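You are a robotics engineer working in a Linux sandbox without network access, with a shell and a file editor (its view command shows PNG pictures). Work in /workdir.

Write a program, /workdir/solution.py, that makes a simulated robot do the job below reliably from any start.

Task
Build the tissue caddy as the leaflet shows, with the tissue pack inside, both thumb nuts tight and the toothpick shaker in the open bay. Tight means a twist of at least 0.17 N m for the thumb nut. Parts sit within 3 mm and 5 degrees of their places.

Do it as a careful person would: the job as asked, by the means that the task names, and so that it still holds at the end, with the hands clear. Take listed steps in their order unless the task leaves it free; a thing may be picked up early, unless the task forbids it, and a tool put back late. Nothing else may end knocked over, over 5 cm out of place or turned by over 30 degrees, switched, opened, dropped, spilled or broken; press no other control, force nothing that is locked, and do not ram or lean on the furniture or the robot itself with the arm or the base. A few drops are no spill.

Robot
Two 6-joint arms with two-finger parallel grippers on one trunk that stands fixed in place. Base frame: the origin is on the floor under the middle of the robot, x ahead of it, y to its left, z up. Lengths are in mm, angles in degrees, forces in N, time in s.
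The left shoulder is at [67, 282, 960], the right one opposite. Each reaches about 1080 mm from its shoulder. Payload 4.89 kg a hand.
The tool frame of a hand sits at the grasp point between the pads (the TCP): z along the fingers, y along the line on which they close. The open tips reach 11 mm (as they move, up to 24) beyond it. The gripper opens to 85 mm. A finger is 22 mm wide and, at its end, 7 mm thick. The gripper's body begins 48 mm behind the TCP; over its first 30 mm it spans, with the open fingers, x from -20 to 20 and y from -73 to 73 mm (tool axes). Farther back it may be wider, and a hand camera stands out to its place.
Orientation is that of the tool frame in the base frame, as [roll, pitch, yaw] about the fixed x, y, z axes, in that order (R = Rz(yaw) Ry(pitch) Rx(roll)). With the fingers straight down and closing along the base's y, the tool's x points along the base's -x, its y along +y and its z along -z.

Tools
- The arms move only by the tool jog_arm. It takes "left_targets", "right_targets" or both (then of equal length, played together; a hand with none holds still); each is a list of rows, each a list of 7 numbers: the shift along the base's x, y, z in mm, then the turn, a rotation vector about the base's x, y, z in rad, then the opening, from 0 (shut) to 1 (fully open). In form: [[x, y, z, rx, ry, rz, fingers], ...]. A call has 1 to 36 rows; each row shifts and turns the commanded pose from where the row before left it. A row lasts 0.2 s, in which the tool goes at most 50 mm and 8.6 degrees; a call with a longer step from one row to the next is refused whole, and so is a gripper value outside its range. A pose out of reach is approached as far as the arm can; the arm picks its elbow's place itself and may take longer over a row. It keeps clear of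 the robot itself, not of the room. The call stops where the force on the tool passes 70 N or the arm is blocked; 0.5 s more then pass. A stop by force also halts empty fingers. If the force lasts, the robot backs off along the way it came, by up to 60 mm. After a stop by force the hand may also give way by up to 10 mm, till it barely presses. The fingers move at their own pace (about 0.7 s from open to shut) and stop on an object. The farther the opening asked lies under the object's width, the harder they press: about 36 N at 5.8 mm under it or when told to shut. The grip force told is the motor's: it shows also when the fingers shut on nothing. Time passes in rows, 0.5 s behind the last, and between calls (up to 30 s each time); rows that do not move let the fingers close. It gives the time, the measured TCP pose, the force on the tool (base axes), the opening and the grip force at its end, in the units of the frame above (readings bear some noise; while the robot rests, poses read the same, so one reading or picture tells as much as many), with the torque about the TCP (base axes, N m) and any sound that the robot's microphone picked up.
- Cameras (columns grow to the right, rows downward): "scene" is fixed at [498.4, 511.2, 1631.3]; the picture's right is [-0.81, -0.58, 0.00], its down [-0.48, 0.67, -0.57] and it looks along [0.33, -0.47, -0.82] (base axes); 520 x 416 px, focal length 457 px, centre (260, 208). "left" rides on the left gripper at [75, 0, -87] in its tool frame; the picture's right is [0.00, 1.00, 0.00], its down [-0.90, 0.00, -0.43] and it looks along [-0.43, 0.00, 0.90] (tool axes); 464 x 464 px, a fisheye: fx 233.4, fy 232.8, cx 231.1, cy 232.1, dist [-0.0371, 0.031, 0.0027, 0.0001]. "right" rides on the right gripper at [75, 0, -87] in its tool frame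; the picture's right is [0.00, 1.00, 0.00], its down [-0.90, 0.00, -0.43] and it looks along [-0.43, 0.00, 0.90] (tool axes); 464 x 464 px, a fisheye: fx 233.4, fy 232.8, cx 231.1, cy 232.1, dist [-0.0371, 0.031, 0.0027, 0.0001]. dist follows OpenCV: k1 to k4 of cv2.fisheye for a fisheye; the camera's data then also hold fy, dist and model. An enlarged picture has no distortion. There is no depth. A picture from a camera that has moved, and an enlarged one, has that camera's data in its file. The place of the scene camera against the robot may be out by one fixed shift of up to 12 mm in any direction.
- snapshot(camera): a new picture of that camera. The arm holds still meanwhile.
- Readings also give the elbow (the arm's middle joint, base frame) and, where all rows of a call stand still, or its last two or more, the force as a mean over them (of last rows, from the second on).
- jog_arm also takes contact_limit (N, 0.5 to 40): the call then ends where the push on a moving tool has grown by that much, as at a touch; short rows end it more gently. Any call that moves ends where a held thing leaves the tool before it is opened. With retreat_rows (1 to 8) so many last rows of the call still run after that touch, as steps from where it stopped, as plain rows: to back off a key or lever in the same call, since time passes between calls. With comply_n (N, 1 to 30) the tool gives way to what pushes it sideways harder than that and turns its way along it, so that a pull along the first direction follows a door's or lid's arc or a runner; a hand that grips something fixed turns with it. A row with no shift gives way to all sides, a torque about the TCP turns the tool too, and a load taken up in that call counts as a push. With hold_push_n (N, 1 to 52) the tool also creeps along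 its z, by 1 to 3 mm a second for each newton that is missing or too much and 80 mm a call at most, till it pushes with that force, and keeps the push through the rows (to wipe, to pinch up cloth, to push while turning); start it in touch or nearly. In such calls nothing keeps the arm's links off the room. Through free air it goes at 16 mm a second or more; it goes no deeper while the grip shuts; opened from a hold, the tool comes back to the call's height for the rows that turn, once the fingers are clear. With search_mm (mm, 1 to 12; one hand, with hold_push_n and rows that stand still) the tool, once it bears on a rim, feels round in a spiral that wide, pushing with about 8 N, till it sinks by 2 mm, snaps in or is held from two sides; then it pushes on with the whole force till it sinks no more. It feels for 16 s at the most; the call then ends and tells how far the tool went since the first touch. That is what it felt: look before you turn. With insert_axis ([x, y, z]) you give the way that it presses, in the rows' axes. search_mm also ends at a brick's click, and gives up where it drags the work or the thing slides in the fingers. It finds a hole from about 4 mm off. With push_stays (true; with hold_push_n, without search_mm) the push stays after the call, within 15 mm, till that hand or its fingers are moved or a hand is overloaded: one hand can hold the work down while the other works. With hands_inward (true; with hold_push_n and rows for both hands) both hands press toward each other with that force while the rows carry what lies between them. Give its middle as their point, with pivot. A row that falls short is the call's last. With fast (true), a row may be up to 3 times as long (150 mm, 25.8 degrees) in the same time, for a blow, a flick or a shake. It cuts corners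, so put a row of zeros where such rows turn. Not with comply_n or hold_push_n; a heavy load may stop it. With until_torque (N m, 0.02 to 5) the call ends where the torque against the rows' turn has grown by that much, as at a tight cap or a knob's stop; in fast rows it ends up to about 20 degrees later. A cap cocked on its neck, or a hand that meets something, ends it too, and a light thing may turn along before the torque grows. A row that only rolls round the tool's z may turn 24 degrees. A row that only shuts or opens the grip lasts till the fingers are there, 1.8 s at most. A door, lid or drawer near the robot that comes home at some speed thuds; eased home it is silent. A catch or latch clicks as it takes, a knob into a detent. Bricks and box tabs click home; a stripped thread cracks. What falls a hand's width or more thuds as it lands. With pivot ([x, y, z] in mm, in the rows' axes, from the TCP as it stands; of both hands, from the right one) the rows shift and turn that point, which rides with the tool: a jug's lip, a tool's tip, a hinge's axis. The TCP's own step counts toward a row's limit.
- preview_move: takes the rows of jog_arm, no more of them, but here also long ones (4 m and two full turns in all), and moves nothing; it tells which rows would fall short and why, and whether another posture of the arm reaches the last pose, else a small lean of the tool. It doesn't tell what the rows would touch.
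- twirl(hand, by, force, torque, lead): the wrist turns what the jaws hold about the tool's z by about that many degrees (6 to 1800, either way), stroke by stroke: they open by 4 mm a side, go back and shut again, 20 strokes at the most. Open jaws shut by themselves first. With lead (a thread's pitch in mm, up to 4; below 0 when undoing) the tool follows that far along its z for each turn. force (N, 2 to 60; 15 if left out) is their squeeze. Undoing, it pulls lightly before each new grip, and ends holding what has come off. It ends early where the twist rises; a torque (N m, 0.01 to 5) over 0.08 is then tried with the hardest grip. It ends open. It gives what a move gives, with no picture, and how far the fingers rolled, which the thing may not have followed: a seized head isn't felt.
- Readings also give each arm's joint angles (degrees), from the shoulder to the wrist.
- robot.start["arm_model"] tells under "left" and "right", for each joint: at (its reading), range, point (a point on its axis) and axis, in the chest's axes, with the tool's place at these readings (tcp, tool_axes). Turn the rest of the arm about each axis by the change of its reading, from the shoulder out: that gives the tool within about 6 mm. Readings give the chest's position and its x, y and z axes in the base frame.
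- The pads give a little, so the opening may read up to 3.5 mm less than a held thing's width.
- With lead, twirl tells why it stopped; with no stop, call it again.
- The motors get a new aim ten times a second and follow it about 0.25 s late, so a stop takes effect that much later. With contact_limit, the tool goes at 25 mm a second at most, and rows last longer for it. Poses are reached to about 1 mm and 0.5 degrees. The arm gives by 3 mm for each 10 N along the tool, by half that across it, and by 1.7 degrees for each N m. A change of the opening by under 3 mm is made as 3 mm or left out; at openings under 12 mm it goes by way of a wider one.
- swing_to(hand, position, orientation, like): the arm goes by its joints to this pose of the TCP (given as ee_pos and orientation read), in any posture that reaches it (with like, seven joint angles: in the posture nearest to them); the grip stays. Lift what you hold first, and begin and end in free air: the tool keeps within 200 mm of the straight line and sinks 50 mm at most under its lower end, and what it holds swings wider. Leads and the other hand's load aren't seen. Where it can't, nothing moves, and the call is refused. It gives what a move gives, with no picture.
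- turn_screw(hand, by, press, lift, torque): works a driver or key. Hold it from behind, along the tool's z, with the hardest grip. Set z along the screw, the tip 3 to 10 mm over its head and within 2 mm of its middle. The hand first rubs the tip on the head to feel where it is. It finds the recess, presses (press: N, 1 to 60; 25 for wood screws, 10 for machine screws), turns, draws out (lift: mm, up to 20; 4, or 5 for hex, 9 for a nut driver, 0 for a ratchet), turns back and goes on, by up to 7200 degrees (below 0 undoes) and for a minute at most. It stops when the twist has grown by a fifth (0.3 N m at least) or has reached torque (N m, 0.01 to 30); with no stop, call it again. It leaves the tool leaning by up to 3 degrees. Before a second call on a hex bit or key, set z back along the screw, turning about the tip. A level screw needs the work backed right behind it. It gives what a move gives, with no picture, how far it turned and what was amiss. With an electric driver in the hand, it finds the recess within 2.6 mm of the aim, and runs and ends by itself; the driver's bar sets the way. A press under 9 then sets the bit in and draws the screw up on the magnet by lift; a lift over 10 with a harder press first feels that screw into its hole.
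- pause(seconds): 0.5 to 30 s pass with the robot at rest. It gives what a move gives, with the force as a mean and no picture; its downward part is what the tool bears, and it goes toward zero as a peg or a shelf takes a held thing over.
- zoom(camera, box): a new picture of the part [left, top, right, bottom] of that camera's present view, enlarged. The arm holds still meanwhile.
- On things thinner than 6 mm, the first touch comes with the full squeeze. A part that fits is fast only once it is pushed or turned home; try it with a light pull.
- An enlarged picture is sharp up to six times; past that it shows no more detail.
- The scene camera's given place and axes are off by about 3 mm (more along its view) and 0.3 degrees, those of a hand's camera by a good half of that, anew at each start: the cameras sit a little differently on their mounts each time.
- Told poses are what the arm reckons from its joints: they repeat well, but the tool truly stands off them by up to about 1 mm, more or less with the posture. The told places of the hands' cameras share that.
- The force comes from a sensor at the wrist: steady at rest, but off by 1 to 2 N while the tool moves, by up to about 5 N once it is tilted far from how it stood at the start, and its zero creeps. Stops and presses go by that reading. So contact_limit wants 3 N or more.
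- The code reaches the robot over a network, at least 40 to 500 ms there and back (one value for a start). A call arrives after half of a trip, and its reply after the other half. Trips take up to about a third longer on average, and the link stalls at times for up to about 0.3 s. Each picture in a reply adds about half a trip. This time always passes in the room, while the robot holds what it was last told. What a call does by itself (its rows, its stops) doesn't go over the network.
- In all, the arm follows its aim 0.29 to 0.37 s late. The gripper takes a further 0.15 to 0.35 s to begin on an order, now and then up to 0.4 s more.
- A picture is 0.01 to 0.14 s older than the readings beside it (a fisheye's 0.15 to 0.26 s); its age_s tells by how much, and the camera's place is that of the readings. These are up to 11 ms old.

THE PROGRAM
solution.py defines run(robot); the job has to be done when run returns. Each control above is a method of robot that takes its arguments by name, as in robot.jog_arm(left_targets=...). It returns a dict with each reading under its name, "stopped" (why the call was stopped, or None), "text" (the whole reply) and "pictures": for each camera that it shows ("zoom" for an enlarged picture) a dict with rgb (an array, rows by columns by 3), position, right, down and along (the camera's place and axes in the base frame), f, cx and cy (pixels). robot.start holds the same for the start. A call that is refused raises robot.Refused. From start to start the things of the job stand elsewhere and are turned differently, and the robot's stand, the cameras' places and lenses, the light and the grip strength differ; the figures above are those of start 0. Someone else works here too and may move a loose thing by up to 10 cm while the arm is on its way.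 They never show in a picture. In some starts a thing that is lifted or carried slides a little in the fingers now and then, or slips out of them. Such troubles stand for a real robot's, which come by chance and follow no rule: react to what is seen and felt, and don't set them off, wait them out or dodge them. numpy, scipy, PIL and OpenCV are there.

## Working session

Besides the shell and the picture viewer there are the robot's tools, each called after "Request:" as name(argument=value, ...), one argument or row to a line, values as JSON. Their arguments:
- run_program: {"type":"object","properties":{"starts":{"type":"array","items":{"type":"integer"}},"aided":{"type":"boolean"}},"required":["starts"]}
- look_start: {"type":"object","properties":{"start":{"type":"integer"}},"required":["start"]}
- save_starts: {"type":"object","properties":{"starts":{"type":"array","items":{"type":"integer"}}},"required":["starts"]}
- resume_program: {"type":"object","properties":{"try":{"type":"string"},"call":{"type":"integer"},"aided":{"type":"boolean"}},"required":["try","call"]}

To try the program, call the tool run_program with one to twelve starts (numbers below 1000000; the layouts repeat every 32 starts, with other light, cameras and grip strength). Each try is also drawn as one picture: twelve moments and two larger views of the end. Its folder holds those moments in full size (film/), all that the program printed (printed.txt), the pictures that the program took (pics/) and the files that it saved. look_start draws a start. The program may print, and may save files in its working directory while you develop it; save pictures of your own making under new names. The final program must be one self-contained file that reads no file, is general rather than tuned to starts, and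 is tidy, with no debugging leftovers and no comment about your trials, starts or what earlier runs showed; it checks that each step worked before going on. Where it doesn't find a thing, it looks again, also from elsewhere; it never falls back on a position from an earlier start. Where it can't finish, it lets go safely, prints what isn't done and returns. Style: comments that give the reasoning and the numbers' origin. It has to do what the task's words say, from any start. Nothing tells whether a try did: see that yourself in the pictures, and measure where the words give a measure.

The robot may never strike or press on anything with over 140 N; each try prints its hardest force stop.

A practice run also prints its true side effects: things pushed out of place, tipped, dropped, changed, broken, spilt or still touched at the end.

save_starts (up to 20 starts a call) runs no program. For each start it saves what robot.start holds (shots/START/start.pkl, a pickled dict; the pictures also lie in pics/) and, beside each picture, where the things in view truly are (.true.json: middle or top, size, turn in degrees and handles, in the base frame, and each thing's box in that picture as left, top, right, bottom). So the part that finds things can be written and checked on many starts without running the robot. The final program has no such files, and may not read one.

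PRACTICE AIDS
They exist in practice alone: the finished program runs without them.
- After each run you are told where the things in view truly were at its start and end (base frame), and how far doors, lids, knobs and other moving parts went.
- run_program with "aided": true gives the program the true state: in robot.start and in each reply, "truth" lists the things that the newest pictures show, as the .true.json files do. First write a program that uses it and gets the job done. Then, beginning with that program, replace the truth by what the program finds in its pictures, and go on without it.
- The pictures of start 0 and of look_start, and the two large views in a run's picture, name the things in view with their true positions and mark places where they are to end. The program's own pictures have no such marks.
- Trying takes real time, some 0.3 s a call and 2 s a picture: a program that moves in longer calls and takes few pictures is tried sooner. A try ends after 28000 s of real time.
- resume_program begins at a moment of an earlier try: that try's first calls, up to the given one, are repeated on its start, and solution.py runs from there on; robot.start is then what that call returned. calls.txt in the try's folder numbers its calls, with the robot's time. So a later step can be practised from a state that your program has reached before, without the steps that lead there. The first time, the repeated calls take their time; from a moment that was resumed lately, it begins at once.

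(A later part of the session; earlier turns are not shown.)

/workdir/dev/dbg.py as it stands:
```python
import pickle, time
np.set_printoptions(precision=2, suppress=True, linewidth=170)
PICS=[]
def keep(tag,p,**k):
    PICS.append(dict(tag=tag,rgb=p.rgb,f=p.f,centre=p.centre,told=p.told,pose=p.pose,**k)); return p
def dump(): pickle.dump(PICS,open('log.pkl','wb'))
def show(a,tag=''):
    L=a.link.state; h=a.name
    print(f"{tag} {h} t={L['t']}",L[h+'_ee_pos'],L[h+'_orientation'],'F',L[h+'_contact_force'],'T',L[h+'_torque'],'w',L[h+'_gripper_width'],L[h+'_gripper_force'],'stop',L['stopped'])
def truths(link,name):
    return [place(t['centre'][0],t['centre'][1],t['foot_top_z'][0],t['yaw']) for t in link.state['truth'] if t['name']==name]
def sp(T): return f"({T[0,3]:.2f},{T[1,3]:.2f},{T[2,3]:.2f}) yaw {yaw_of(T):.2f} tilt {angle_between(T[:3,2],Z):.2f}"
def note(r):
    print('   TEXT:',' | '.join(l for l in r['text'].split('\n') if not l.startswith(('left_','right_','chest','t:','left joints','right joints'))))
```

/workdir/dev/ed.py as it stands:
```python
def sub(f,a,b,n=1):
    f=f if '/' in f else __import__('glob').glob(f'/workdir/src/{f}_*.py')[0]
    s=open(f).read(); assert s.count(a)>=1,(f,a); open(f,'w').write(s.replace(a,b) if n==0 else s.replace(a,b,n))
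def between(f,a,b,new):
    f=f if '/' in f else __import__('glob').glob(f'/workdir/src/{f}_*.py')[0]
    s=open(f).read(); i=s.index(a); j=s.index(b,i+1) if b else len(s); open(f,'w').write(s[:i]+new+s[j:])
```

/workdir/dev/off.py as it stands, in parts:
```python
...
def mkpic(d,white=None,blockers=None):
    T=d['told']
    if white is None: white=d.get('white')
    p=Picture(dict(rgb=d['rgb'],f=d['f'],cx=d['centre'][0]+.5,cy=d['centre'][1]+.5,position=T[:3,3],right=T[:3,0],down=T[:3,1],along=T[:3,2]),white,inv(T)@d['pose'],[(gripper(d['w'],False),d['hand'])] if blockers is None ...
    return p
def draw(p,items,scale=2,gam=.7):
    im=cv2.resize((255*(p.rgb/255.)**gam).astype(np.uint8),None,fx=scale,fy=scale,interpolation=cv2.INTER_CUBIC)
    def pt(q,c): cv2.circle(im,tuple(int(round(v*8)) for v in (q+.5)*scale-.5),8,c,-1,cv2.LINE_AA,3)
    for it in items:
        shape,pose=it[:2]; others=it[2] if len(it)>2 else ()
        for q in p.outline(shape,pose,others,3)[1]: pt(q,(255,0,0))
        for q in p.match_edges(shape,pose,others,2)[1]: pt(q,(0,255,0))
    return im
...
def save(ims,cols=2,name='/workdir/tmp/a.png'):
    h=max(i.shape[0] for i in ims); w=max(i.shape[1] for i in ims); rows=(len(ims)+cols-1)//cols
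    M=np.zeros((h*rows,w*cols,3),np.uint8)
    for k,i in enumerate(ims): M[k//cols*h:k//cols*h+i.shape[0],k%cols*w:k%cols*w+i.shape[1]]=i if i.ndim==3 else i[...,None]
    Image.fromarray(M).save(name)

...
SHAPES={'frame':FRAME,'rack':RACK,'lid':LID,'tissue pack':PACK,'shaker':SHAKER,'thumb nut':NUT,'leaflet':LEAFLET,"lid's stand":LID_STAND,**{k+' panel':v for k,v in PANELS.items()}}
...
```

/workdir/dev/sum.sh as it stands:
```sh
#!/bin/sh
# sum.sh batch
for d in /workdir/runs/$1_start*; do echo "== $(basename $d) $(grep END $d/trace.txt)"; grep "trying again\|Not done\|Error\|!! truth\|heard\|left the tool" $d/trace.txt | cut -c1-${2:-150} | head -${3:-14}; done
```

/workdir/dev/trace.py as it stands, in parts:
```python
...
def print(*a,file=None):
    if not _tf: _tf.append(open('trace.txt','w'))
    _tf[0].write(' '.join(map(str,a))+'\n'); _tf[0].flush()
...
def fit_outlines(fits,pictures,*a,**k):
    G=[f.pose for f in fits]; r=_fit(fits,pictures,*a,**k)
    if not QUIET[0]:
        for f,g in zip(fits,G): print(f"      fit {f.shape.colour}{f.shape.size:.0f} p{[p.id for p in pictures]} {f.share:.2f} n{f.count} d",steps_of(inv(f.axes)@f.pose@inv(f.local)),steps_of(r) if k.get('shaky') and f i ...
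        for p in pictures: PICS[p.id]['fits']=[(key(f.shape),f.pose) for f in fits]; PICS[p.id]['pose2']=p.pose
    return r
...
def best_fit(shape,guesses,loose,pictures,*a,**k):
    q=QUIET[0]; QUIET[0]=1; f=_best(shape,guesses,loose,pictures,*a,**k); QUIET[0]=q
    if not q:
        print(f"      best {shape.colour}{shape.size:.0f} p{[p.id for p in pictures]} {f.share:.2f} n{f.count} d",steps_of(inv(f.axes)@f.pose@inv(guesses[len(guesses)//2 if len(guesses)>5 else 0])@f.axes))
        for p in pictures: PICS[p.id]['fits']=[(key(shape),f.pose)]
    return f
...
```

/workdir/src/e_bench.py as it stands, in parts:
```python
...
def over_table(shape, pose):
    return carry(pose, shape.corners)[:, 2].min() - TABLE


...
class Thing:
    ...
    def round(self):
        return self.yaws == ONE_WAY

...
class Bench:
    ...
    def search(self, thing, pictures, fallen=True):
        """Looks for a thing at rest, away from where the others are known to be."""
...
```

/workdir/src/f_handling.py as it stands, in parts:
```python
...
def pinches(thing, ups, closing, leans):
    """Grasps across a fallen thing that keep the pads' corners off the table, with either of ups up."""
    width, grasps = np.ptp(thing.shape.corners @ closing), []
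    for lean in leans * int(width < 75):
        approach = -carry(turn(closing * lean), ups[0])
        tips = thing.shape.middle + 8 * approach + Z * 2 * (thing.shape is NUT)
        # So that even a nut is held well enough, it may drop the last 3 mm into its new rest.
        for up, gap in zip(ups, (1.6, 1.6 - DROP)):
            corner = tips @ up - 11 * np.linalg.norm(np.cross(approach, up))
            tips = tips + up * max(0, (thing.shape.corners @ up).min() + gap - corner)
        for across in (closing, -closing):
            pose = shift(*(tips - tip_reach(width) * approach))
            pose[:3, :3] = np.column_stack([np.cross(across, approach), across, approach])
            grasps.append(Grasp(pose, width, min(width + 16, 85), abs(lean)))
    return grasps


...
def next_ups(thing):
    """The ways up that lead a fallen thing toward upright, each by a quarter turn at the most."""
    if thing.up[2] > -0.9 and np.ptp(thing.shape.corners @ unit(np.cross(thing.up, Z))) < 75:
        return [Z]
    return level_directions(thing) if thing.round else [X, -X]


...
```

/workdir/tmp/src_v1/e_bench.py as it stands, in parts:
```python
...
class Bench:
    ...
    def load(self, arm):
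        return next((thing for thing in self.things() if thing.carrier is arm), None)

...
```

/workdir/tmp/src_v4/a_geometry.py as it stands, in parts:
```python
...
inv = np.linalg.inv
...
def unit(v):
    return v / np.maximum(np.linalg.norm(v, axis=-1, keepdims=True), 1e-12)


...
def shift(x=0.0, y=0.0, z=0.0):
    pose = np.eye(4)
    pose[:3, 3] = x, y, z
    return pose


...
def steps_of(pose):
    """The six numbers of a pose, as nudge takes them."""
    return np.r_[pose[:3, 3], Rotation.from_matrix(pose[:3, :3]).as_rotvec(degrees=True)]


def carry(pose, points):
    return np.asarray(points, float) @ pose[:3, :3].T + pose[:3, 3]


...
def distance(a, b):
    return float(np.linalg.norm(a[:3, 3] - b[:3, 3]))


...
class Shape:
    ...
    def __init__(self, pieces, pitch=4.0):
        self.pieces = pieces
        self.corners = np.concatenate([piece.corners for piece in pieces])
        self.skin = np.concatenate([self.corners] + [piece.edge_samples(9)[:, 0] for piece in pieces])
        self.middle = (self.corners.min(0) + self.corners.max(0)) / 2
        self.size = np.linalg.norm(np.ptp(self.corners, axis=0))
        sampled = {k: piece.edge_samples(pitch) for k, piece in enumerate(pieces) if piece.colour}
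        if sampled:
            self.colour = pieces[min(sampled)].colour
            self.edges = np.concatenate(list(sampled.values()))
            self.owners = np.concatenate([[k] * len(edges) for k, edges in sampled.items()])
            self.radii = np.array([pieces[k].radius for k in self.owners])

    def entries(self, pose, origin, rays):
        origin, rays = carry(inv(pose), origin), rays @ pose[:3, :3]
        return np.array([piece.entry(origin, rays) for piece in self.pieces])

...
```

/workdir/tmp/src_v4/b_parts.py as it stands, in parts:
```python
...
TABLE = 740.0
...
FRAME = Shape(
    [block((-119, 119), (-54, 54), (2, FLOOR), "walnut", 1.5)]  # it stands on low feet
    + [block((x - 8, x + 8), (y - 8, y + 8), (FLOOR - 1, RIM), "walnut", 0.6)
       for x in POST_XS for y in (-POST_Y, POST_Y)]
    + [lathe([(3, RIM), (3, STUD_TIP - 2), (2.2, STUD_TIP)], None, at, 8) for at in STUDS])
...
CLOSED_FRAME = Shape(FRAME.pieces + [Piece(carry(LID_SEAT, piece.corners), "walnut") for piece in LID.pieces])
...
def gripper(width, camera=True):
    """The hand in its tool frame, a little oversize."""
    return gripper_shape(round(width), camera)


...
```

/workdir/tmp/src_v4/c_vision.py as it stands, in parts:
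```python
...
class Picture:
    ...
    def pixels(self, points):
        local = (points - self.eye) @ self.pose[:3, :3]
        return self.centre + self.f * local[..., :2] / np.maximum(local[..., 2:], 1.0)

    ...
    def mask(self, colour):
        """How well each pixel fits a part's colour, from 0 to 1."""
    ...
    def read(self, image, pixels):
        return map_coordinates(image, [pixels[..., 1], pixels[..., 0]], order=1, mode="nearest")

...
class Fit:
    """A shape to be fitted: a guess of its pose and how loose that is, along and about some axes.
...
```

```bash
cd /workdir; dev/sum.sh 025 150 12
```

```text
== 025_start64 END [447 1330s] 124 pictures, cpu 45
      !! truth tissue pack [ 686. -110.  765.] yaw -141.0 tilt 0 off [-0.77  3.26  4.  ] 0
      !! truth tissue pack [ 737. -185.  765.] yaw -142.0 tilt 0 off [ 50.04 -73.92   4.  ] -1
trying again: the tissue pack isn't where it was
trying again: no grasp of the thumb nut suits its place
== 025_start65 END [370 762s] 71 pictures, cpu 23
trying again: the cross panel doesn't go home
trying again: the cross panel doesn't go home
      !! truth cross panel [754. 420. 946.] yaw 0.0 tilt 1 off [ 6.42  0.28 -2.23] 0
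      !! truth cross panel [809. 116. 885.] yaw -11.0 tilt 1 off [ 5.66 -1.1  -1.75] 0
trying again: the cross panel doesn't go home
      !! truth cross panel [755. 420. 947.] yaw 0.0 tilt 3 off [ 9.06 -0.24  2.66] -0
      !! truth cross panel [751. 421. 771.] yaw 0.0 tilt 0 off [8.61 1.   0.85] -0
    [197 412s] jog_arm >> heard: thud | stopped in row 13 (left hand): the held thing left the tool; the commanded pose is now the measured one
trying again: the left arm was stopped: stopped in row 13 (left hand): the held thing left the tool; the commanded pose is now the measured one
      !! truth cross panel [776. 215. 742.] yaw -6.0 tilt 90 off [-96.87  27.19 -36.75] 18
      !! truth cross panel [714. 241. 771.] yaw -6.0 tilt 180 off [1.07 0.01 0.85] -0
      !! truth cross panel [803. 115. 887.] yaw -11.0 tilt 180 off [0.75 0.17 0.85] 1
== 025_start66 END [329 961s] 85 pictures, cpu 24
      !! truth tissue pack [ 717. -331.  765.] yaw 147.0 tilt 0 off [-3.31 -0.69  4.  ] -0
== 025_start67 END [460 1319s] 121 pictures, cpu 57
      !! truth tissue pack [ 734. -257.  765.] yaw -127.0 tilt 0 off [-1.36  3.56  4.  ] -0
trying again: the cross panel doesn't go home
      !! truth cross panel [764. -39. 876.] yaw -16.0 tilt 1 off [  0.56  -0.15 -10.03] 0
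      !! truth cross panel [748. -98. 880.] yaw -16.0 tilt 0 off [ 1.65 -0.38 -6.65] 0
      !! truth short panel [714. -58. 881.] yaw -107.0 tilt 1 off [-1.11 -1.74 -5.64] -1
    [327 782s] jog_arm >> heard: thud | stopped in row 12 (right hand): the held thing left the tool; the commanded pose is now the measured one
trying again: the right arm was stopped: stopped in row 12 (right hand): the held thing left the tool; the commanded pose is now the measured one
      !! truth thumb nut [621. -69. 747.] yaw 6.0 tilt 180 off [ -49.61  -28.18 -129.5 ] 0
      !! truth thumb nut [622. -70. 751.] yaw 26.0 tilt 84 off [ 0.94 -1.21 -0.48] 0
      !! truth frame [776.   6. 787.] yaw -110.0 tilt 0 off [0.05 0.93 0.  ] -3
== 025_start68 END [428 1324s] 105 pictures, cpu 35
      !! truth short panel [700. -99. 881.] yaw -84.0 tilt 0 off [ 0.08 -1.54 -4.78] -0
trying again: the lid doesn't go home
      !! truth lid [ 751. -387.  961.] yaw 0.0 tilt 5 off [-0.68 -0.16  2.76] -0
      !! truth lid [ 751. -388.  961.] yaw 0.0 tilt 5 off [-0.58 -1.16  2.76] -0
== 025_start69 END [386 1086s] 106 pictures, cpu 31
      !! truth tissue pack [ 733. -321.  765.] yaw -42.0 tilt 0 off [-3.09  4.23  4.  ] -1
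      !! truth shaker [953. 264. 783.] yaw 91.0 tilt 0 off [-5.29  0.13 -0.  ] 0
      !! truth thumb nut [794.  17. 747.] yaw 115.0 tilt 0 off [-1.57  4.82 -0.5 ] 0
      !! truth rack [787. 181. 753.] yaw -81.0 tilt 0 off [0.14 5.36 0.  ] -0
trying again: the cross panel doesn't go home
      !! truth cross panel [704. 421. 937.] yaw 1.0 tilt 1 off [  0.3   -0.01 -12.9 ] 0
      !! truth cross panel [684.  -4. 874.] yaw 23.0 tilt 1 off [  0.45  -0.47 -12.29] -0
      !! truth cross panel [684.  -4. 873.] yaw 23.0 tilt 1 off [  0.45  -0.47 -13.29] -0
    [130 281s] jog_arm >> stopped in row 5 (right hand): the held thing left the tool; the commanded pose is now the measured one
trying again: the right arm was stopped: stopped in row 5 (right hand): the held thing left the tool; the commanded pose is now the measured one
      !! truth tissue pack [ 733. -322.  765.] yaw -42.0 tilt 0 off [   0.93    0.45 -125.3 ] -1
trying again: the short panel doesn't go home
== 025_start70 END [396 1183s] 96 pictures, cpu 30
== 025_start71 END [416 1129s] 108 pictures, cpu 45
      !! truth tissue pack [ 762. -304.  765.] yaw 74.0 tilt 0 off [-4.17  4.12  4.  ] -0
      !! truth thumb nut [929.  54. 747.] yaw 150.0 tilt 0 off [ 57.02 -78.78  -0.5 ] 0
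trying again: the thumb nut isn't where it was
== 025_start72 END [298 653s] 83 pictures, cpu 29
      !! truth rack [751. 168. 753.] yaw -100.0 tilt 0 off [-0.05 -6.45  0.  ] -0
    [20 40s] jog_arm >> stopped in row 11 (right hand): the held thing left the tool; the commanded pose is now the measured one
trying again: the right arm was stopped: stopped in row 11 (right hand): the held thing left the tool; the commanded pose is now the measured one
      !! truth shaker [ 733. -214.  760.] yaw -8.0 tilt 90 off [ 24.19  36.01 -49.1 ] 0
    [64 153s] jog_arm >> stopped in row 21 (right hand): the held thing left the tool; the commanded pose is now the measured one
      !! truth frame [ 860. -128.  787.] yaw -108.0 tilt 0 off [ 68.05 -19.1    0.  ] -19
trying again: the cross panel doesn't go home
      !! truth cross panel [755. 420. 947.] yaw 0.0 tilt 13 off [ 2.34  0.09 -3.41] 0
      !! truth cross panel [ 713. -190.  882.] yaw -2.0 tilt 12 off [ 1.72  0.95 -3.9 ] 0
trying again: the seat of the cross panel is out of reach
trying again: the seat of the cross panel is out of reach
    [208 458s] jog_arm >> heard: thud | stopped in row 7 (left hand): the held thing left the tool; the commanded pose is now the measured one
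== 025_start73 END [383 1052s] 102 pictures, cpu 42
    [236 455s] jog_arm >> stopped in row 16 (right hand): the held thing left the tool; the commanded pose is now the measured one
trying again: the right arm was stopped: stopped in row 16 (right hand): the held thing left the tool; the commanded pose is now the measured one
      !! truth lid [ 857. -152.  753.] yaw -22.0 tilt 6 off [  47.07  -20.89 -120.09] -14
      !! truth lid [ 857. -154.  753.] yaw -20.0 tilt 6 off [2.93 0.08 9.  ] -0
      !! truth lid [ 857. -157.  753.] yaw -18.0 tilt 6 off [ 3.11 -0.83  9.  ] -0
      !! truth lid [ 857. -160.  753.] yaw -15.0 tilt 6 off [ 2.51 -0.49  9.  ] 0
      !! truth lid [822. -91. 868.] yaw 60.0 tilt 6 off [1.55 3.07 8.81] 0
      !! truth thumb nut [707. 143. 747.] yaw -62.0 tilt 0 off [-11.32  60.05  -0.5 ] 0
trying again: the thumb nut isn't where it was
== 025_start74 END [365 1016s] 83 pictures, cpu 25
      !! truth tissue pack [ 660. -306.  765.] yaw -74.0 tilt 0 off [-2.64 -2.28  4.  ] 1
== 025_start75 END [356 1096s] 90 pictures, cpu 26
      !! truth tissue pack [ 690. -245.  765.] yaw -137.0 tilt 0 off [1.74 2.74 4.  ] -1
```

```bash
cd /workdir && awk '/ fit cross panel/{f=1} f' runs/025_start65/trace.txt | cut -c1-200 | head -90
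```

```text
[72 160s] fit cross panel 
[72 160s] stand_up cross panel
   grasp cross panel   14.0  left [912.55 275.23 808.7 ] (-24.41223849597774, array([ 0.,  0., -0.])) goal (800.93,115.13,754.50) yaw -11.42 tilt 0.00
      best pine92 p[25] 0.88 n95 d [-4.31 -0.03  0.   -0.01 -0.    0.12]
  [77 170s] opening -2.0 left [909.0, 275.7, 808.8] [-179.8, -0.3, 155.4] F [0.2, 0.9, 0.4] T [-0.15, 0.03, 0.02] w 4.9 32.1
      best pine92 p[26] 0.78 n72 d [ 0.82 -0.07  0.   -0.    0.   -0.27]
      best pine92 p[28, 27] 0.62 n108 d [ 1.02  0.25  0.41 -0.   -0.12  0.11]
      fit walnut273 p[28, 27] 0.93 n329 d [ 0.16 -0.45 -0.81 -0.02 -0.02  0.04] [ 0.63 -1.87 -1.73  0.06 -0.05  0.1 ]
      fit pine92 p[28, 27] 0.58 n101 d [ 1.85  0.28 -3.46 -0.   -0.05  0.01] 
   in hand [ 1.14 -0.18 62.49 -0.02 -0.33 -0.03] frame (780.27,11.78,738.50) yaw -101.38 tilt 0.00
   [85 185s] settled [ 0.2   0.17  0.28 -0.02 -0.03 -0.01]
    [86 188s] jog_arm >> stopped in row 11 (left hand): TOUCH
  [86 188s] lower left 94.0 -> 25.9 left [802.6, 114.5, 877.8] [180.0, -0.2, 168.6] F [0.2, 0.5, 1.1] T [-0.09, 0.0, 0.02] w 4.9 32.8
   [88 191s] settled [ 0.04  0.11 -0.12 -0.02 -0.03 -0.01]
    [89 194s] jog_arm >> stopped in row 11 (left hand): TOUCH
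  [89 194s] lower left 94.0 -> 26.6 left [802.2, 115.3, 877.5] [180.0, -0.2, 168.6] F [0.2, 0.6, 1.3] T [-0.1, -0.02, 0.01] w 4.9 33.0
   [96 205s] settled [ 0.   -0.01  0.18 -0.02 -0.03 -0.01]
    [97 208s] jog_arm >> stopped in row 12 (left hand): TOUCH
  [97 208s] lower left 94.0 -> 26.3 left [802.7, 114.0, 877.5] [180.0, -0.3, 168.6] F [0.5, 1.4, 0.6] T [-0.15, 0.05, 0.03] w 4.9 32.4
   [104 219s] settled [-0.07 -0.01 -0.32 -0.02 -0.03 -0.01]
    [105 222s] jog_arm >> stopped in row 11 (left hand): TOUCH
  [105 222s] lower left 94.0 -> 27.1 left [804.0, 114.4, 877.2] [180.0, -0.2, 168.6] F [-0.1, 1.1, 0.9] T [-0.15, -0.03, 0.0] w 4.9 31.9
   [106 223s] settled [-0.1   0.05  0.08 -0.02 -0.03 -0.01]
    [107 226s] jog_arm >> stopped in row 12 (left hand): TOUCH
  [107 226s] lower left 94.0 -> 27.0 left [801.4, 114.7, 876.9] [180.0, -0.2, 168.6] F [0.5, 0.0, 0.6] T [-0.03, 0.07, 0.02] w 4.9 32.3
trying again: the cross panel doesn't go home
[107 226s] recover 
[108 228s] find_again frame
      best walnut273 p[29, 30] 0.94 n499 d [ 1.45  1.67  0.36 -0.   -0.03  0.07]
      best walnut273 p[29, 30] 0.16 n85 d [-17.09  22.61  -0.41   0.01  -0.01 -15.04]
   found (781.70,13.45,738.50) yaw -101.32 tilt 0.00
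[113 240s] fit cross panel 
      best pine92 p[32, 31] 0.54 n94 d [ 1.52  0.08 -1.59  0.   -0.53 -0.  ]
      fit walnut273 p[32, 31] 0.91 n312 d [-1.97 -1.78 -0.76 -0.03 -0.02 -0.07] [ 1.17 -2.16 -2.07  0.05 -0.03  0.11]
      fit pine92 p[32, 31] 0.45 n79 d [ 3.01  0.14  0.65 -0.   -0.43 -0.01] 
   in hand [ 3.77 -0.06 62.34 -0.04 -0.73 -0.04] frame (779.72,11.69,738.50) yaw -101.39 tilt 0.00
   [128 269s] settled [-0.24 -0.09  0.5  -0.04 -0.23 -0.12]
    [129 272s] jog_arm >> stopped in row 11 (left hand): TOUCH
  [129 272s] lower left 94.0 -> 26.3 left [804.9, 113.6, 877.0] [180.0, -0.5, 168.7] F [0.2, 0.3, 0.9] T [-0.06, 0.02, 0.01] w 4.9 32.4
   [132 277s] settled [ 0.33 -0.15 -0.01 -0.04 -0.03 -0.12]
    [133 280s] jog_arm >> stopped in row 12 (left hand): TOUCH
  [133 280s] lower left 94.0 -> 26.6 left [804.9, 114.5, 877.2] [-180.0, -0.7, 168.7] F [-0.1, 0.1, 1.2] T [-0.02, -0.02, 0.02] w 4.9 32.4
   [134 281s] settled [-0.04  0.1   0.19 -0.04 -0.03 -0.12]
    [135 284s] jog_arm >> stopped in row 11 (left hand): TOUCH
  [135 284s] lower left 94.0 -> 25.9 left [804.8, 113.3, 877.7] [180.0, -0.8, 168.7] F [0.0, 0.5, 0.5] T [-0.08, -0.01, 0.0] w 4.9 32.4
   [137 287s] settled [ 0.1   0.06  0.39  0.06 -0.03 -0.02]
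    [138 290s] jog_arm >> stopped in row 10 (left hand): TOUCH
  [138 290s] lower left 94.0 -> 22.1 left [806.4, 113.7, 881.3] [-179.9, -0.7, 168.6] F [0.2, 0.7, 0.8] T [-0.09, 0.07, 0.02] w 4.9 32.3
   [139 292s] settled [ 0.29  0.17 -0.11  0.06 -0.03 -0.02]
    [140 294s] jog_arm >> stopped in row 10 (left hand): TOUCH
  [140 294s] lower left 94.0 -> 22.8 left [803.1, 114.1, 881.1] [-179.9, -0.7, 168.6] F [0.0, 0.1, 1.8] T [-0.03, -0.02, 0.01] w 4.9 31.4
trying again: the cross panel doesn't go home
[140 294s] recover 
[141 296s] find_again frame
      !! truth cross panel [754. 420. 946.] yaw 0.0 tilt 1 off [ 6.42  0.28 -2.23] 0
      best walnut273 p[33, 34] 0.94 n501 d [ 2.04  1.94  0.55  0.   -0.03  0.07]
      best walnut273 p[33, 34] 0.16 n84 d [-16.81  22.64  -0.37   0.01  -0.01 -15.07]
   found (781.73,13.63,738.50) yaw -101.32 tilt 0.00
[146 308s] fit cross panel 
      !! truth cross panel [809. 116. 885.] yaw -11.0 tilt 1 off [ 5.66 -1.1  -1.75] 0
      best pine92 p[36, 35] 0.42 n72 d [ 1.68  0.19  2.42 -0.   -0.    0.  ]
      fit walnut273 p[36, 35] 0.90 n307 d [-1.67 -1.95 -0.87 -0.03 -0.03 -0.14] [ 0.9  -2.35 -2.7   0.06 -0.08  0.1 ]
      fit pine92 p[36, 35] 0.43 n76 d [ 2.73  0.28  4.98 -0.   -0.03  0.01] 
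   in hand [ 6.43  0.19 66.4  -0.07 -0.72 -0.03] frame (780.04,11.71,738.50) yaw -101.46 tilt 0.00
   [155 328s] settled [ 0.01 -0.13  0.34 -0.07 -0.22  0.01]
    [156 331s] jog_arm >> stopped in row 11 (left hand): TOUCH
  [156 331s] lower left 94.0 -> 26.3 left [808.1, 112.7, 881.2] [180.0, -0.5, 168.5] F [0.3, 0.6, 0.3] T [-0.1, 0.05, 0.0] w 4.9 31.6
   [160 337s] settled [-0.07 -0.03 -0.3  -0.07  0.08  0.01]
    [161 340s] jog_arm >> stopped in row 12 (left hand): TOUCH
  [161 340s] lower left 94.0 -> 27.1 left [808.7, 113.6, 881.0] [-180.0, -0.8, 168.5] F [0.0, 0.1, 0.7] T [-0.03, 0.01, 0.02] w 4.9 32.0
   [162 341s] settled [ 0.02  0.02  0.2  -0.07  0.08  0.01]
    [163 344s] jog_arm >> stopped in row 12 (left hand): TOUCH
  [163 344s] lower left 94.0 -> 27.1 left [807.8, 112.4, 880.5] [-180.0, -0.8, 168.5] F [-0.1, 0.8, 0.6] T [-0.11, 0.01, 0.0] w 4.9 32.4
   [165 348s] settled [-0.18 -0.15 -0.2  -0.07  0.08  0.01]
    [166 350s] jog_arm >> stopped in row 12 (left hand): TOUCH
  [166 350s] lower left 94.0 -> 27.3 left [810.2, 112.7, 880.7] [-180.0, -0.8, 168.5] F [-0.4, 0.7, 1.5] T [-0.13, -0.07, 0.01] w 4.9 32.5
   [172 360s] settled [ 0.41 -0.02  0.01 -0.07  0.08  0.01]
    [173 363s] jog_arm >> stopped in row 12 (left hand): TOUCH
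  [173 363s] lower left 94.0 -> 27.8 left [806.4, 113.2, 880.0] [179.9, -0.9, 168.6] F [-1.3, 0.8, 1.3] T [-0.04, -0.02, 0.03] w 4.9 32.1
trying again: the cross panel doesn't go home
[173 363s] recover 
[174 365s] find_again frame
      !! truth cross panel [755. 420. 947.] yaw 0.0 tilt 3 off [ 9.06 -0.24  2.66] -0
      best walnut273 p[37, 38] 0.93 n498 d [ 1.76  1.9   0.33 -0.   -0.03  0.13]
      best walnut273 p[37, 38] 0.15 n81 d [-16.84  22.4   -0.32   0.01  -0.01 -14.93]
   found (781.77,13.61,738.50) yaw -101.33 tilt 0.00
[179 376s] put_away left cross panel
    [182 386s] jog_arm >> stopped in row 10 (left hand): TOUCH
  [182 386s] lower left 29.0 -> 26.8 left [749.6, 420.4, 805.2] [-180.0, -0.5, -179.8] F [-0.1, 0.0, 0.5] T [-0.02, -0.02, 0.01] w 4.9 32.2
  [183 387s] opening 19.0 left [749.6, 420.4, 805.2] [-180.0, -0.5, -179.8] F [-0.5, 0.3, 0.2] T [-0.05, -0.07, 0.01] w 18.8 0.0
```

```bash
cd /workdir && cat dev/v.py dev/off.py; python3 dev/v.py 025_start65:26,27,28,36
```

```text
exec(open('/workdir/dev/off.py').read())
ims=[]
for a in sys.argv[1:]:
    r,ks=a.split(':'); L=logs(r)
    for k in ks.split(','): ims.append(viewfit(L[int(k)]))
print([i.shape for i in ims])
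save(ims,cols=2 if len(ims)<=4 else 3)
import glob,pickle,time,sys
for f in sorted(glob.glob('/workdir/src/[a-y]_*.py')): exec(compile(open(f).read(),f,'exec'))
exec(open('/workdir/dev/dbg.py').read())
from PIL import Image
def mkpic(d,white=None,blockers=None):
    T=d['told']
    if white is None: white=d.get('white')
    p=Picture(dict(rgb=d['rgb'],f=d['f'],cx=d['centre'][0]+.5,cy=d['centre'][1]+.5,position=T[:3,3],right=T[:3,0],down=T[:3,1],along=T[:3,2]),white,inv(T)@d['pose'],[(gripper(d['w'],False),d['hand'])] if blockers is None else blockers)
    return p
def draw(p,items,scale=2,gam=.7):
    im=cv2.resize((255*(p.rgb/255.)**gam).astype(np.uint8),None,fx=scale,fy=scale,interpolation=cv2.INTER_CUBIC)
    def pt(q,c): cv2.circle(im,tuple(int(round(v*8)) for v in (q+.5)*scale-.5),8,c,-1,cv2.LINE_AA,3)
    for it in items:
        shape,pose=it[:2]; others=it[2] if len(it)>2 else ()
        for q in p.outline(shape,pose,others,3)[1]: pt(q,(255,0,0))
        for q in p.match_edges(shape,pose,others,2)[1]: pt(q,(0,255,0))
    return im
def wire(p,im,shape,pose,scale=2,c=(255,255,0)):
    for pc in shape.pieces:
        W=carry(pose,pc.edge_samples(3)[:,0]); W=W[(W-p.eye)@p.pose[:3,2]>10]
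        for q in p.pixels(W):
            if abs(q).max()<3000: cv2.circle(im,tuple(int(v) for v in (q+.5)*scale),1,c,-1)
def save(ims,cols=2,name='/workdir/tmp/a.png'):
    h=max(i.shape[0] for i in ims); w=max(i.shape[1] for i in ims); rows=(len(ims)+cols-1)//cols
    M=np.zeros((h*rows,w*cols,3),np.uint8)
    for k,i in enumerate(ims): M[k//cols*h:k//cols*h+i.shape[0],k%cols*w:k%cols*w+i.shape[1]]=i if i.ndim==3 else i[...,None]
    Image.fromarray(M).save(name)

def logs(run): return pickle.load(open(glob.glob(f'/workdir/runs/{run}*/log.pkl')[0],'rb'))
SHAPES={'frame':FRAME,'rack':RACK,'lid':LID,'tissue pack':PACK,'shaker':SHAKER,'thumb nut':NUT,'leaflet':LEAFLET,"lid's stand":LID_STAND,**{k+' panel':v for k,v in PANELS.items()}}
def view(d,scale=1,skip=()):
    p=mkpic(d); th=[(SHAPES[n],T) for n,T in d['things'] if n not in skip]
    return draw(p,[(s,T,[o for o in th if o[1] is not T]) for s,T in th if hasattr(s,'edges')],scale)

BYKEY={s.colour.replace(' ','')+f'{s.size:.0f}'+'c'*(len(s.pieces)>10):s for s in [*SHAPES.values(),STUD,FULL_RACK,NUT_FACE,NUT_BODY,SHAKER_CAP,CLOSED_FRAME] if hasattr(s,'edges')}
BYKEY['walnut274']=FRAME
def viewfit(d,scale=1):
    p=mkpic(d); p.pose=d.get('pose2',p.pose); F=[(BYKEY[k],T) for k,T in d.get('fits',[])]
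    th=[(SHAPES[n],T) for n,T in d['things'] if not any(SHAPES[n] is s and distance(T,U)<25 for s,U in F)]
    return draw(p,[(s,T,th+[o for o in F if o[1] is not T]) for s,T in F],scale)
[(464, 464, 3), (464, 464, 3), (464, 464, 3), (464, 464, 3)]
```

View /workdir/tmp/a.png

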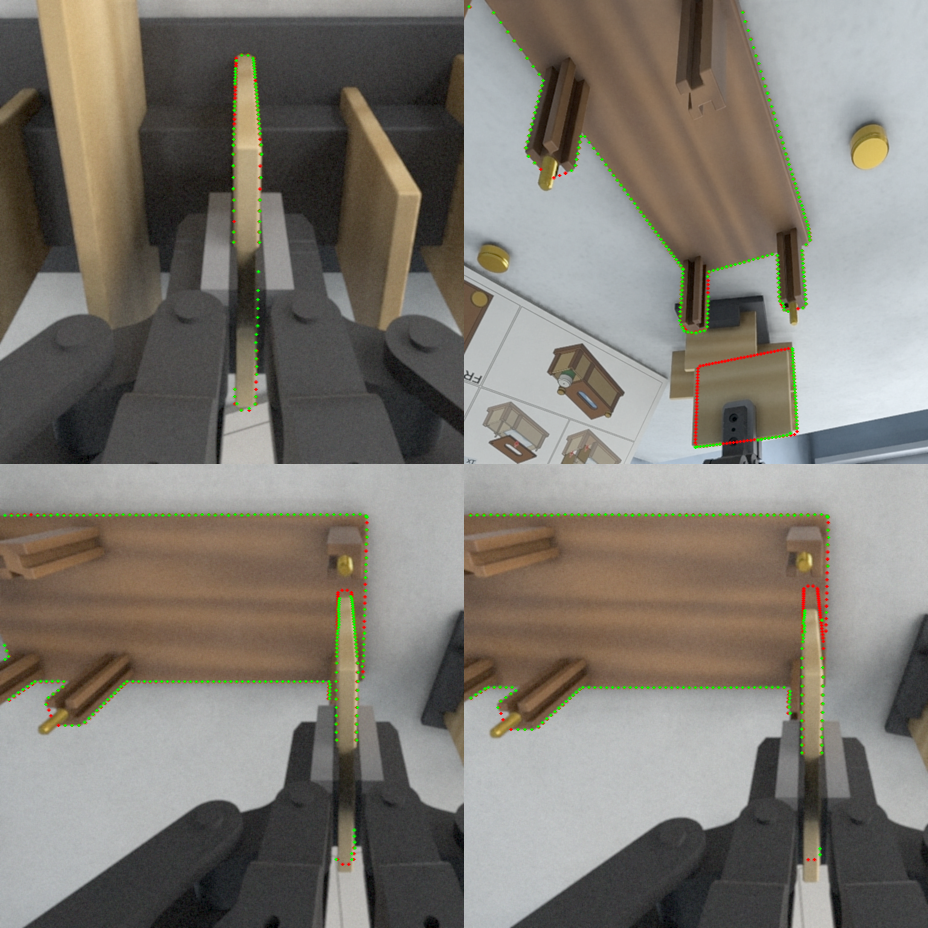

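```bash
cd /workdir && cat > dev/meas.py <<'EOF'
exec(open('/workdir/dev/off.py').read())
np.set_printoptions(precision=2, suppress=True, linewidth=190)
import re as _re
def cases(batch):
    """every measure call: (run, own picture, side picture, name, lowered depths that followed)"""
    for d in sorted(glob.glob(f'/workdir/runs/{batch}*')):
        T=open(d+'/trace.txt').read().split('\n'); L=None
        for i,l in enumerate(T):
            m=_re.match(r'\s+fit walnut27\d p\[(\d+), (\d+)\].*\] \[',l)
            if m and int(m[1])==int(m[2])+1:
                L=L or pickle.load(open(d+'/log.pkl','rb'))
                own,side=L[int(m[1])],L[int(m[2])]
                low=[]
                for k in T[i+1:i+30]:
                    if 'fit ' in k[:16] and k.startswith('[') or 'trying again' in k or 'opening' in k: break
                    q=_re.search(r'lower \w+ ([\d.]+).* -> ([\d.]+)',k)
                    if q: low.append(round(float(q[1])-float(q[2])))
                yield d.split('/')[-1],int(m[1]),own,side,low
def setup(own,side):
    th=own['things']; held=min([t for t in th if t[0] not in('frame',)],key=lambda t:distance(t[1],own['hand']))
    po=mkpic(own,blockers=[(gripper(own['w'],False),own['hand']),(gripper(side['w']),side['hand'])])
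    ps=mkpic(side,blockers=[(gripper(side['w'],False),side['hand']),(gripper(own['w']),own['hand'])])
    closed=not any(t[0]=='lid' for t in th)
    F=[t for t in th if t[0]=='frame'][0][1]
    others=[(SHAPES[n],T) for n,T in th if n!='frame' and T is not held[1]]
    name=held[0]
    play=(10,.3,10,.02,10,.1) if 'panel' in name else (10,1,4,1,6,.3) if name=='lid' else (10,.1,10,.02,10,.02)
    return name,SHAPES[name],held[1],play,CLOSED_FRAME if closed else FRAME,F,others,po,ps
def old(own,side):
    name,shape,pose,play,fs,F,others,po,ps=setup(own,side); pictures=[po,ps]
    pads,slid=own['hand']@shift(z=14),[shift(z=-s)@pose for s in (0,6,12)]
    part=best_fit(shape,slid,play,pictures,others+[(fs,F)],(14,6,3),pads)
    frame=Fit(fs,F,(10,10,.7,.1,.1,5))
    fit_outlines([frame,part],pictures,others,(16,8,4,2),shaky=[ps],shake=(1.5,1.5,1.5,.1,.1,.1))
    return name,frame,part,po,ps
def rel(frame,part): return inv(frame.pose)@part.pose
def truth_err(own,name,part):
    c=carry(part.pose,part.shape.middle)
    T=[t for t in own['truth'] or [] if name.split()[-1] in t['name']]
    if not T: return None
    t=min(T,key=lambda t:np.linalg.norm(t['centre']-c)); return (np.array(t['centre'])-c)@part.pose[:3,:3]
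EOF
cat > tmp/t.py <<'EOF'
exec(open('/workdir/dev/meas.py').read())
for run,k,own,side,low in cases('025'):
    if len(low)==1 and low[0]<14: continue
    name,frame,part,po,ps=old(own,side)
    print(run,k,name,f'{part.share:.2f} {frame.share:.2f}',low,truth_err(own,name,part))
EOF
python3 tmp/t.py; grep -c "in hand" runs/025*/trace.txt | awk -F: '{s+=$2} END{print s}'
```

```text
025_start65 28 cross panel 0.58 0.93 [68, 67, 68, 67, 67] [2.81 0.41 2.06]
025_start65 32 cross panel 0.48 0.91 [68, 67, 68, 72, 71] [5.65 0.06 2.79]
025_start65 36 cross panel 0.43 0.90 [68, 67, 67, 67, 66] [8.57 0.05 3.31]
025_start65 56 cross panel 0.57 0.93 [69, 68, 68, 68, 68] [-3.47 -0.46  2.33]
025_start65 60 cross panel 0.43 0.92 [67, 67, 67, 67, 67] [-5.75 -0.31  2.62]
025_start65 68 cross panel 0.58 0.94 [68, 68, 67, 68, 68] [-4.36 -0.6   2.  ]
025_start68 74 lid 0.81 0.59 [17] [-0.37  1.18  2.  ]
025_start68 78 lid 0.81 0.61 [23, 6] [-0.27  0.62  2.29]
025_start69 25 cross panel 0.85 0.90 [15] [0.79 0.03 1.94]
025_start70 31 cross panel 0.71 0.91 [68, 8] [-0.81  0.39  1.46]
025_start70 37 cross panel 0.72 0.90 [69, 68, 67, 68, 9] [-0.99  0.83  2.12]
025_start70 61 short panel 0.62 0.84 [68, 70, 8] [-1.15 -0.36  0.58]
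025_start71 32 cross panel 0.86 0.93 [68, 68, 68, 69, 7] [ 0.52 -0.36  1.85]
025_start72 50 cross panel 0.67 0.94 [68, 66, 64, 62, 59] [0.54 1.16 2.14]
025_start72 54 cross panel 0.65 0.91 [] [0.44 0.9  1.16]
025_start72 58 cross panel 0.86 0.82 [] [0.55 0.9  1.7 ]
025_start74 19 cross panel 0.72 0.93 [69, 68, 67, 69, 8] [0.41 1.73 1.47]
025_start74 25 cross panel 0.93 0.93 [69, 69, 69, 69, 8] [0.64 1.85 0.84]
115
```

```bash
cd /workdir && cat > tmp/e.py <<'EOF'
import sys; sys.path.insert(0,'dev')
from ed import *
sub('a','''        self.skin = np.concatenate(''','''        self.swell = np.concatenate([[piece.radius] * len(piece.corners) for piece in pieces])
        self.skin = np.concatenate(''')
sub('a','''    def entries(self, pose, origin, rays):''','''    def span(self, direction):
        """Where the shape begins and ends along one of its own directions."""
        along = self.corners @ direction
        return np.array([(along - self.swell).min(), (along + self.swell).max()])

    def entries(self, pose, origin, rays):''')
sub('e','''    return carry(pose, shape.corners)[:, 2].min() - TABLE''','''    return pose[2, 3] + shape.span(pose[2, :3])[0] - TABLE''')
sub('f','width, grasps = np.ptp(thing.shape.corners @ closing), []','width, grasps = np.ptp(thing.shape.span(closing)), []')
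sub('f','(thing.shape.corners @ up).min() + gap - corner','thing.shape.span(up)[0] + gap - corner')
sub('f','np.ptp(thing.shape.corners @ unit(np.cross(thing.up, Z))) < 75','np.ptp(thing.shape.span(unit(np.cross(thing.up, Z)))) < 75')
EOF
python3 tmp/e.py; grep -n "corners" src/[c-g]*.py | cut -c1-170; cat > tmp/t.py <<'EOF'
exec(open('/workdir/dev/meas.py').read())
def new(own,side):
    name,shape,pose,play,fs,F,others,po,ps=setup(own,side); pictures=[po,ps]
    pads,slid=own['hand']@shift(z=14),[shift(z=-s)@pose for s in (0,6,12)]
    frame=Fit(fs,F,(10,10,.7,.1,.1,5))
    fit_outlines([frame],pictures,others+[(shape,pose)],(16,8,4,2),shaky=[ps],shake=(1.5,1.5,1.5,.1,.1,.1))
    part=best_fit(shape,slid,play,pictures,others+[(fs,frame.pose)],(14,6,3),pads)
    fit_outlines([frame,part],pictures,others,(4,2),shaky=[ps],shake=(1.5,1.5,1.5,.1,.1,.1))
    return name,frame,part,po,ps
for run,k,own,side,low in cases('025'):
    if len(low)==1 and low[0]<14: continue
    name,frame,part,po,ps=old(own,side); _,f2,p2,_,_=new(own,side)
    print(run,k,name,f'{part.share:.2f} {p2.share:.2f}',low,truth_err(own,name,part),steps_of(inv(rel(frame,part))@rel(f2,p2)))
EOF
python3 tmp/t.py
```

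```text
src/c_vision.py:207:    corners = carry(rest, np.concatenate([piece.corners for piece in shape.pieces if piece.colour]))
src/c_vision.py:208:    size, level = np.linalg.norm(np.ptp(corners, axis=0)), corners[:, 2].min() + 0.3 * np.ptp(corners[:, 2])
src/c_vision.py:228:                seen = picture.on_level(picture.pixels(carry(place(*here, 0, yaw) @ rest, piece.corners)), level)
src/e_bench.py:69:        return carry(self.pose, self.shape.corners)
src/e_bench.py:166:        below = np.concatenate([gripper(arm.width).corners] + [
src/e_bench.py:167:            carry(shift(z=15) @ load.local, load.shape.corners) for load in loads])  # it may slide that far
src/e_bench.py:169:        tops = [carry(pose, shape.corners)[:, 2].max() for shape, pose in self.solids(self.leaflet, *loads)
src/e_bench.py:198:        corners = [point + (i, j, 0) for i in (-reach, reach) for j in (-reach, reach)]
src/e_bench.py:200:        return [self.view(arm, view_pose(point, bearing + 180 + side, 62, 200 + reach / 2), corners)
src/e_bench.py:208:            shape = Shape(shape.pieces + [Piece(carry(part.local, piece.corners)) for part in contents
src/e_bench.py:241:                              carry(self.rack.pose, FULL_RACK.corners * [1.7, 1, 1])) for y in (-55, 55)]
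src/f_handling.py:27:    """Grasps across a fallen thing that keep the pads' corners off the table, with either of ups up."""
src/g_build.py:156:        picture = self.photograph(arm, carry(seat, STUD.corners), 20)
025_start65 28 cross panel 0.58 0.59 [68, 67, 68, 67, 67] [2.81 0.41 2.06] [ 0.01  0.04 -0.01 -0.01  0.    0.02]
025_start65 32 cross panel 0.48 0.49 [68, 67, 68, 72, 71] [5.65 0.06 2.79] [ 0.02  0.07 -0.01 -0.01  0.01  0.02]
025_start65 36 cross panel 0.43 0.44 [68, 67, 67, 67, 66] [8.57 0.05 3.31] [ 0.02  0.09  0.01 -0.02 -0.01  0.02]
025_start65 56 cross panel 0.57 0.57 [69, 68, 68, 68, 68] [-3.47 -0.46  2.33] [-0.02 -0.06 -0.    0.01  0.    0.02]
025_start65 60 cross panel 0.43 0.57 [67, 67, 67, 67, 67] [-5.75 -0.31  2.62] [-5.88 -0.45  0.07  0.02  0.71 -0.11]
025_start65 68 cross panel 0.58 0.58 [68, 68, 67, 68, 68] [-4.36 -0.6   2.  ] [-0.01 -0.04  0.    0.01  0.01  0.02]
025_start68 74 lid 0.81 0.81 [17] [-0.37  1.18  2.  ] [ 0.04 -0.02  0.1   0.01  0.02  0.02]
025_start68 78 lid 0.81 0.81 [23, 6] [-0.27  0.62  2.29] [ 0.04 -0.01  0.    0.02  0.    0.01]
025_start69 25 cross panel 0.85 0.85 [15] [0.79 0.03 1.94] [-0.05 -0.02  0.13 -0.    0.04  0.01]
025_start70 31 cross panel 0.71 0.71 [68, 8] [-0.81  0.39  1.46] [-0.02  0.03  0.02 -0.01 -0.06 -0.01]
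025_start70 37 cross panel 0.72 0.71 [69, 68, 67, 68, 9] [-0.99  0.83  2.12] [-0.01  0.03  0.01 -0.01 -0.02 -0.03]
025_start70 61 short panel 0.62 0.62 [68, 70, 8] [-1.15 -0.36  0.58] [ 0.06 -0.03 -0.18  0.01  0.04 -0.  ]
025_start71 32 cross panel 0.86 0.86 [68, 68, 68, 69, 7] [ 0.52 -0.36  1.85] [ 0.01 -0.06  0.05 -0.01  0.03  0.05]
025_start72 50 cross panel 0.67 0.66 [68, 66, 64, 62, 59] [0.54 1.16 2.14] [-0.02  0.    0.1   0.    0.03  0.02]
025_start72 54 cross panel 0.65 0.65 [] [0.44 0.9  1.16] [ 0.01  0.02  0.08  0.   -0.04  0.01]
025_start72 58 cross panel 0.86 0.87 [] [0.55 0.9  1.7 ] [-0.02  0.07  0.11 -0.   -0.01  0.  ]
025_start74 19 cross panel 0.72 0.73 [69, 68, 67, 69, 8] [0.41 1.73 1.47] [-0.05  0.1   0.07 -0.03 -0.    0.01]
025_start74 25 cross panel 0.93 0.93 [69, 69, 69, 69, 8] [0.64 1.85 0.84] [-0.02  0.03  0.04 -0.01  0.05  0.01]
```

```bash
cd /workdir && cat > tmp/t.py <<'EOF'
exec(open('/workdir/dev/meas.py').read())
for run,k,own,side,low in cases('025_start65'):
    if k!=28: continue
    name,frame,part,po,ps=old(own,side)
    ims=[]
    for p in (ps,po):
        im=draw(p,[(part.shape,part.pose)],4); c=(p.pixels(carry(part.pose,part.shape.middle))*4).astype(int)
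        raw=draw(p,[],4); msk=cv2.resize((p.mask('pine')*255).astype(np.uint8),None,fx=4,fy=4)
        r=300; sl=np.s_[max(0,c[1]-r):c[1]+r,max(0,c[0]-r):c[0]+r]
        ims+=[im[sl],msk[sl]]
    save(ims)
    print(ps.f,np.linalg.norm(ps.eye-part.pose[:3,3]),carry(inv(part.pose),ps.eye))
EOF
python3 tmp/t.py
```

```text
426.7 309.906317772795 [ -94.3  -252.62  152.74]
```

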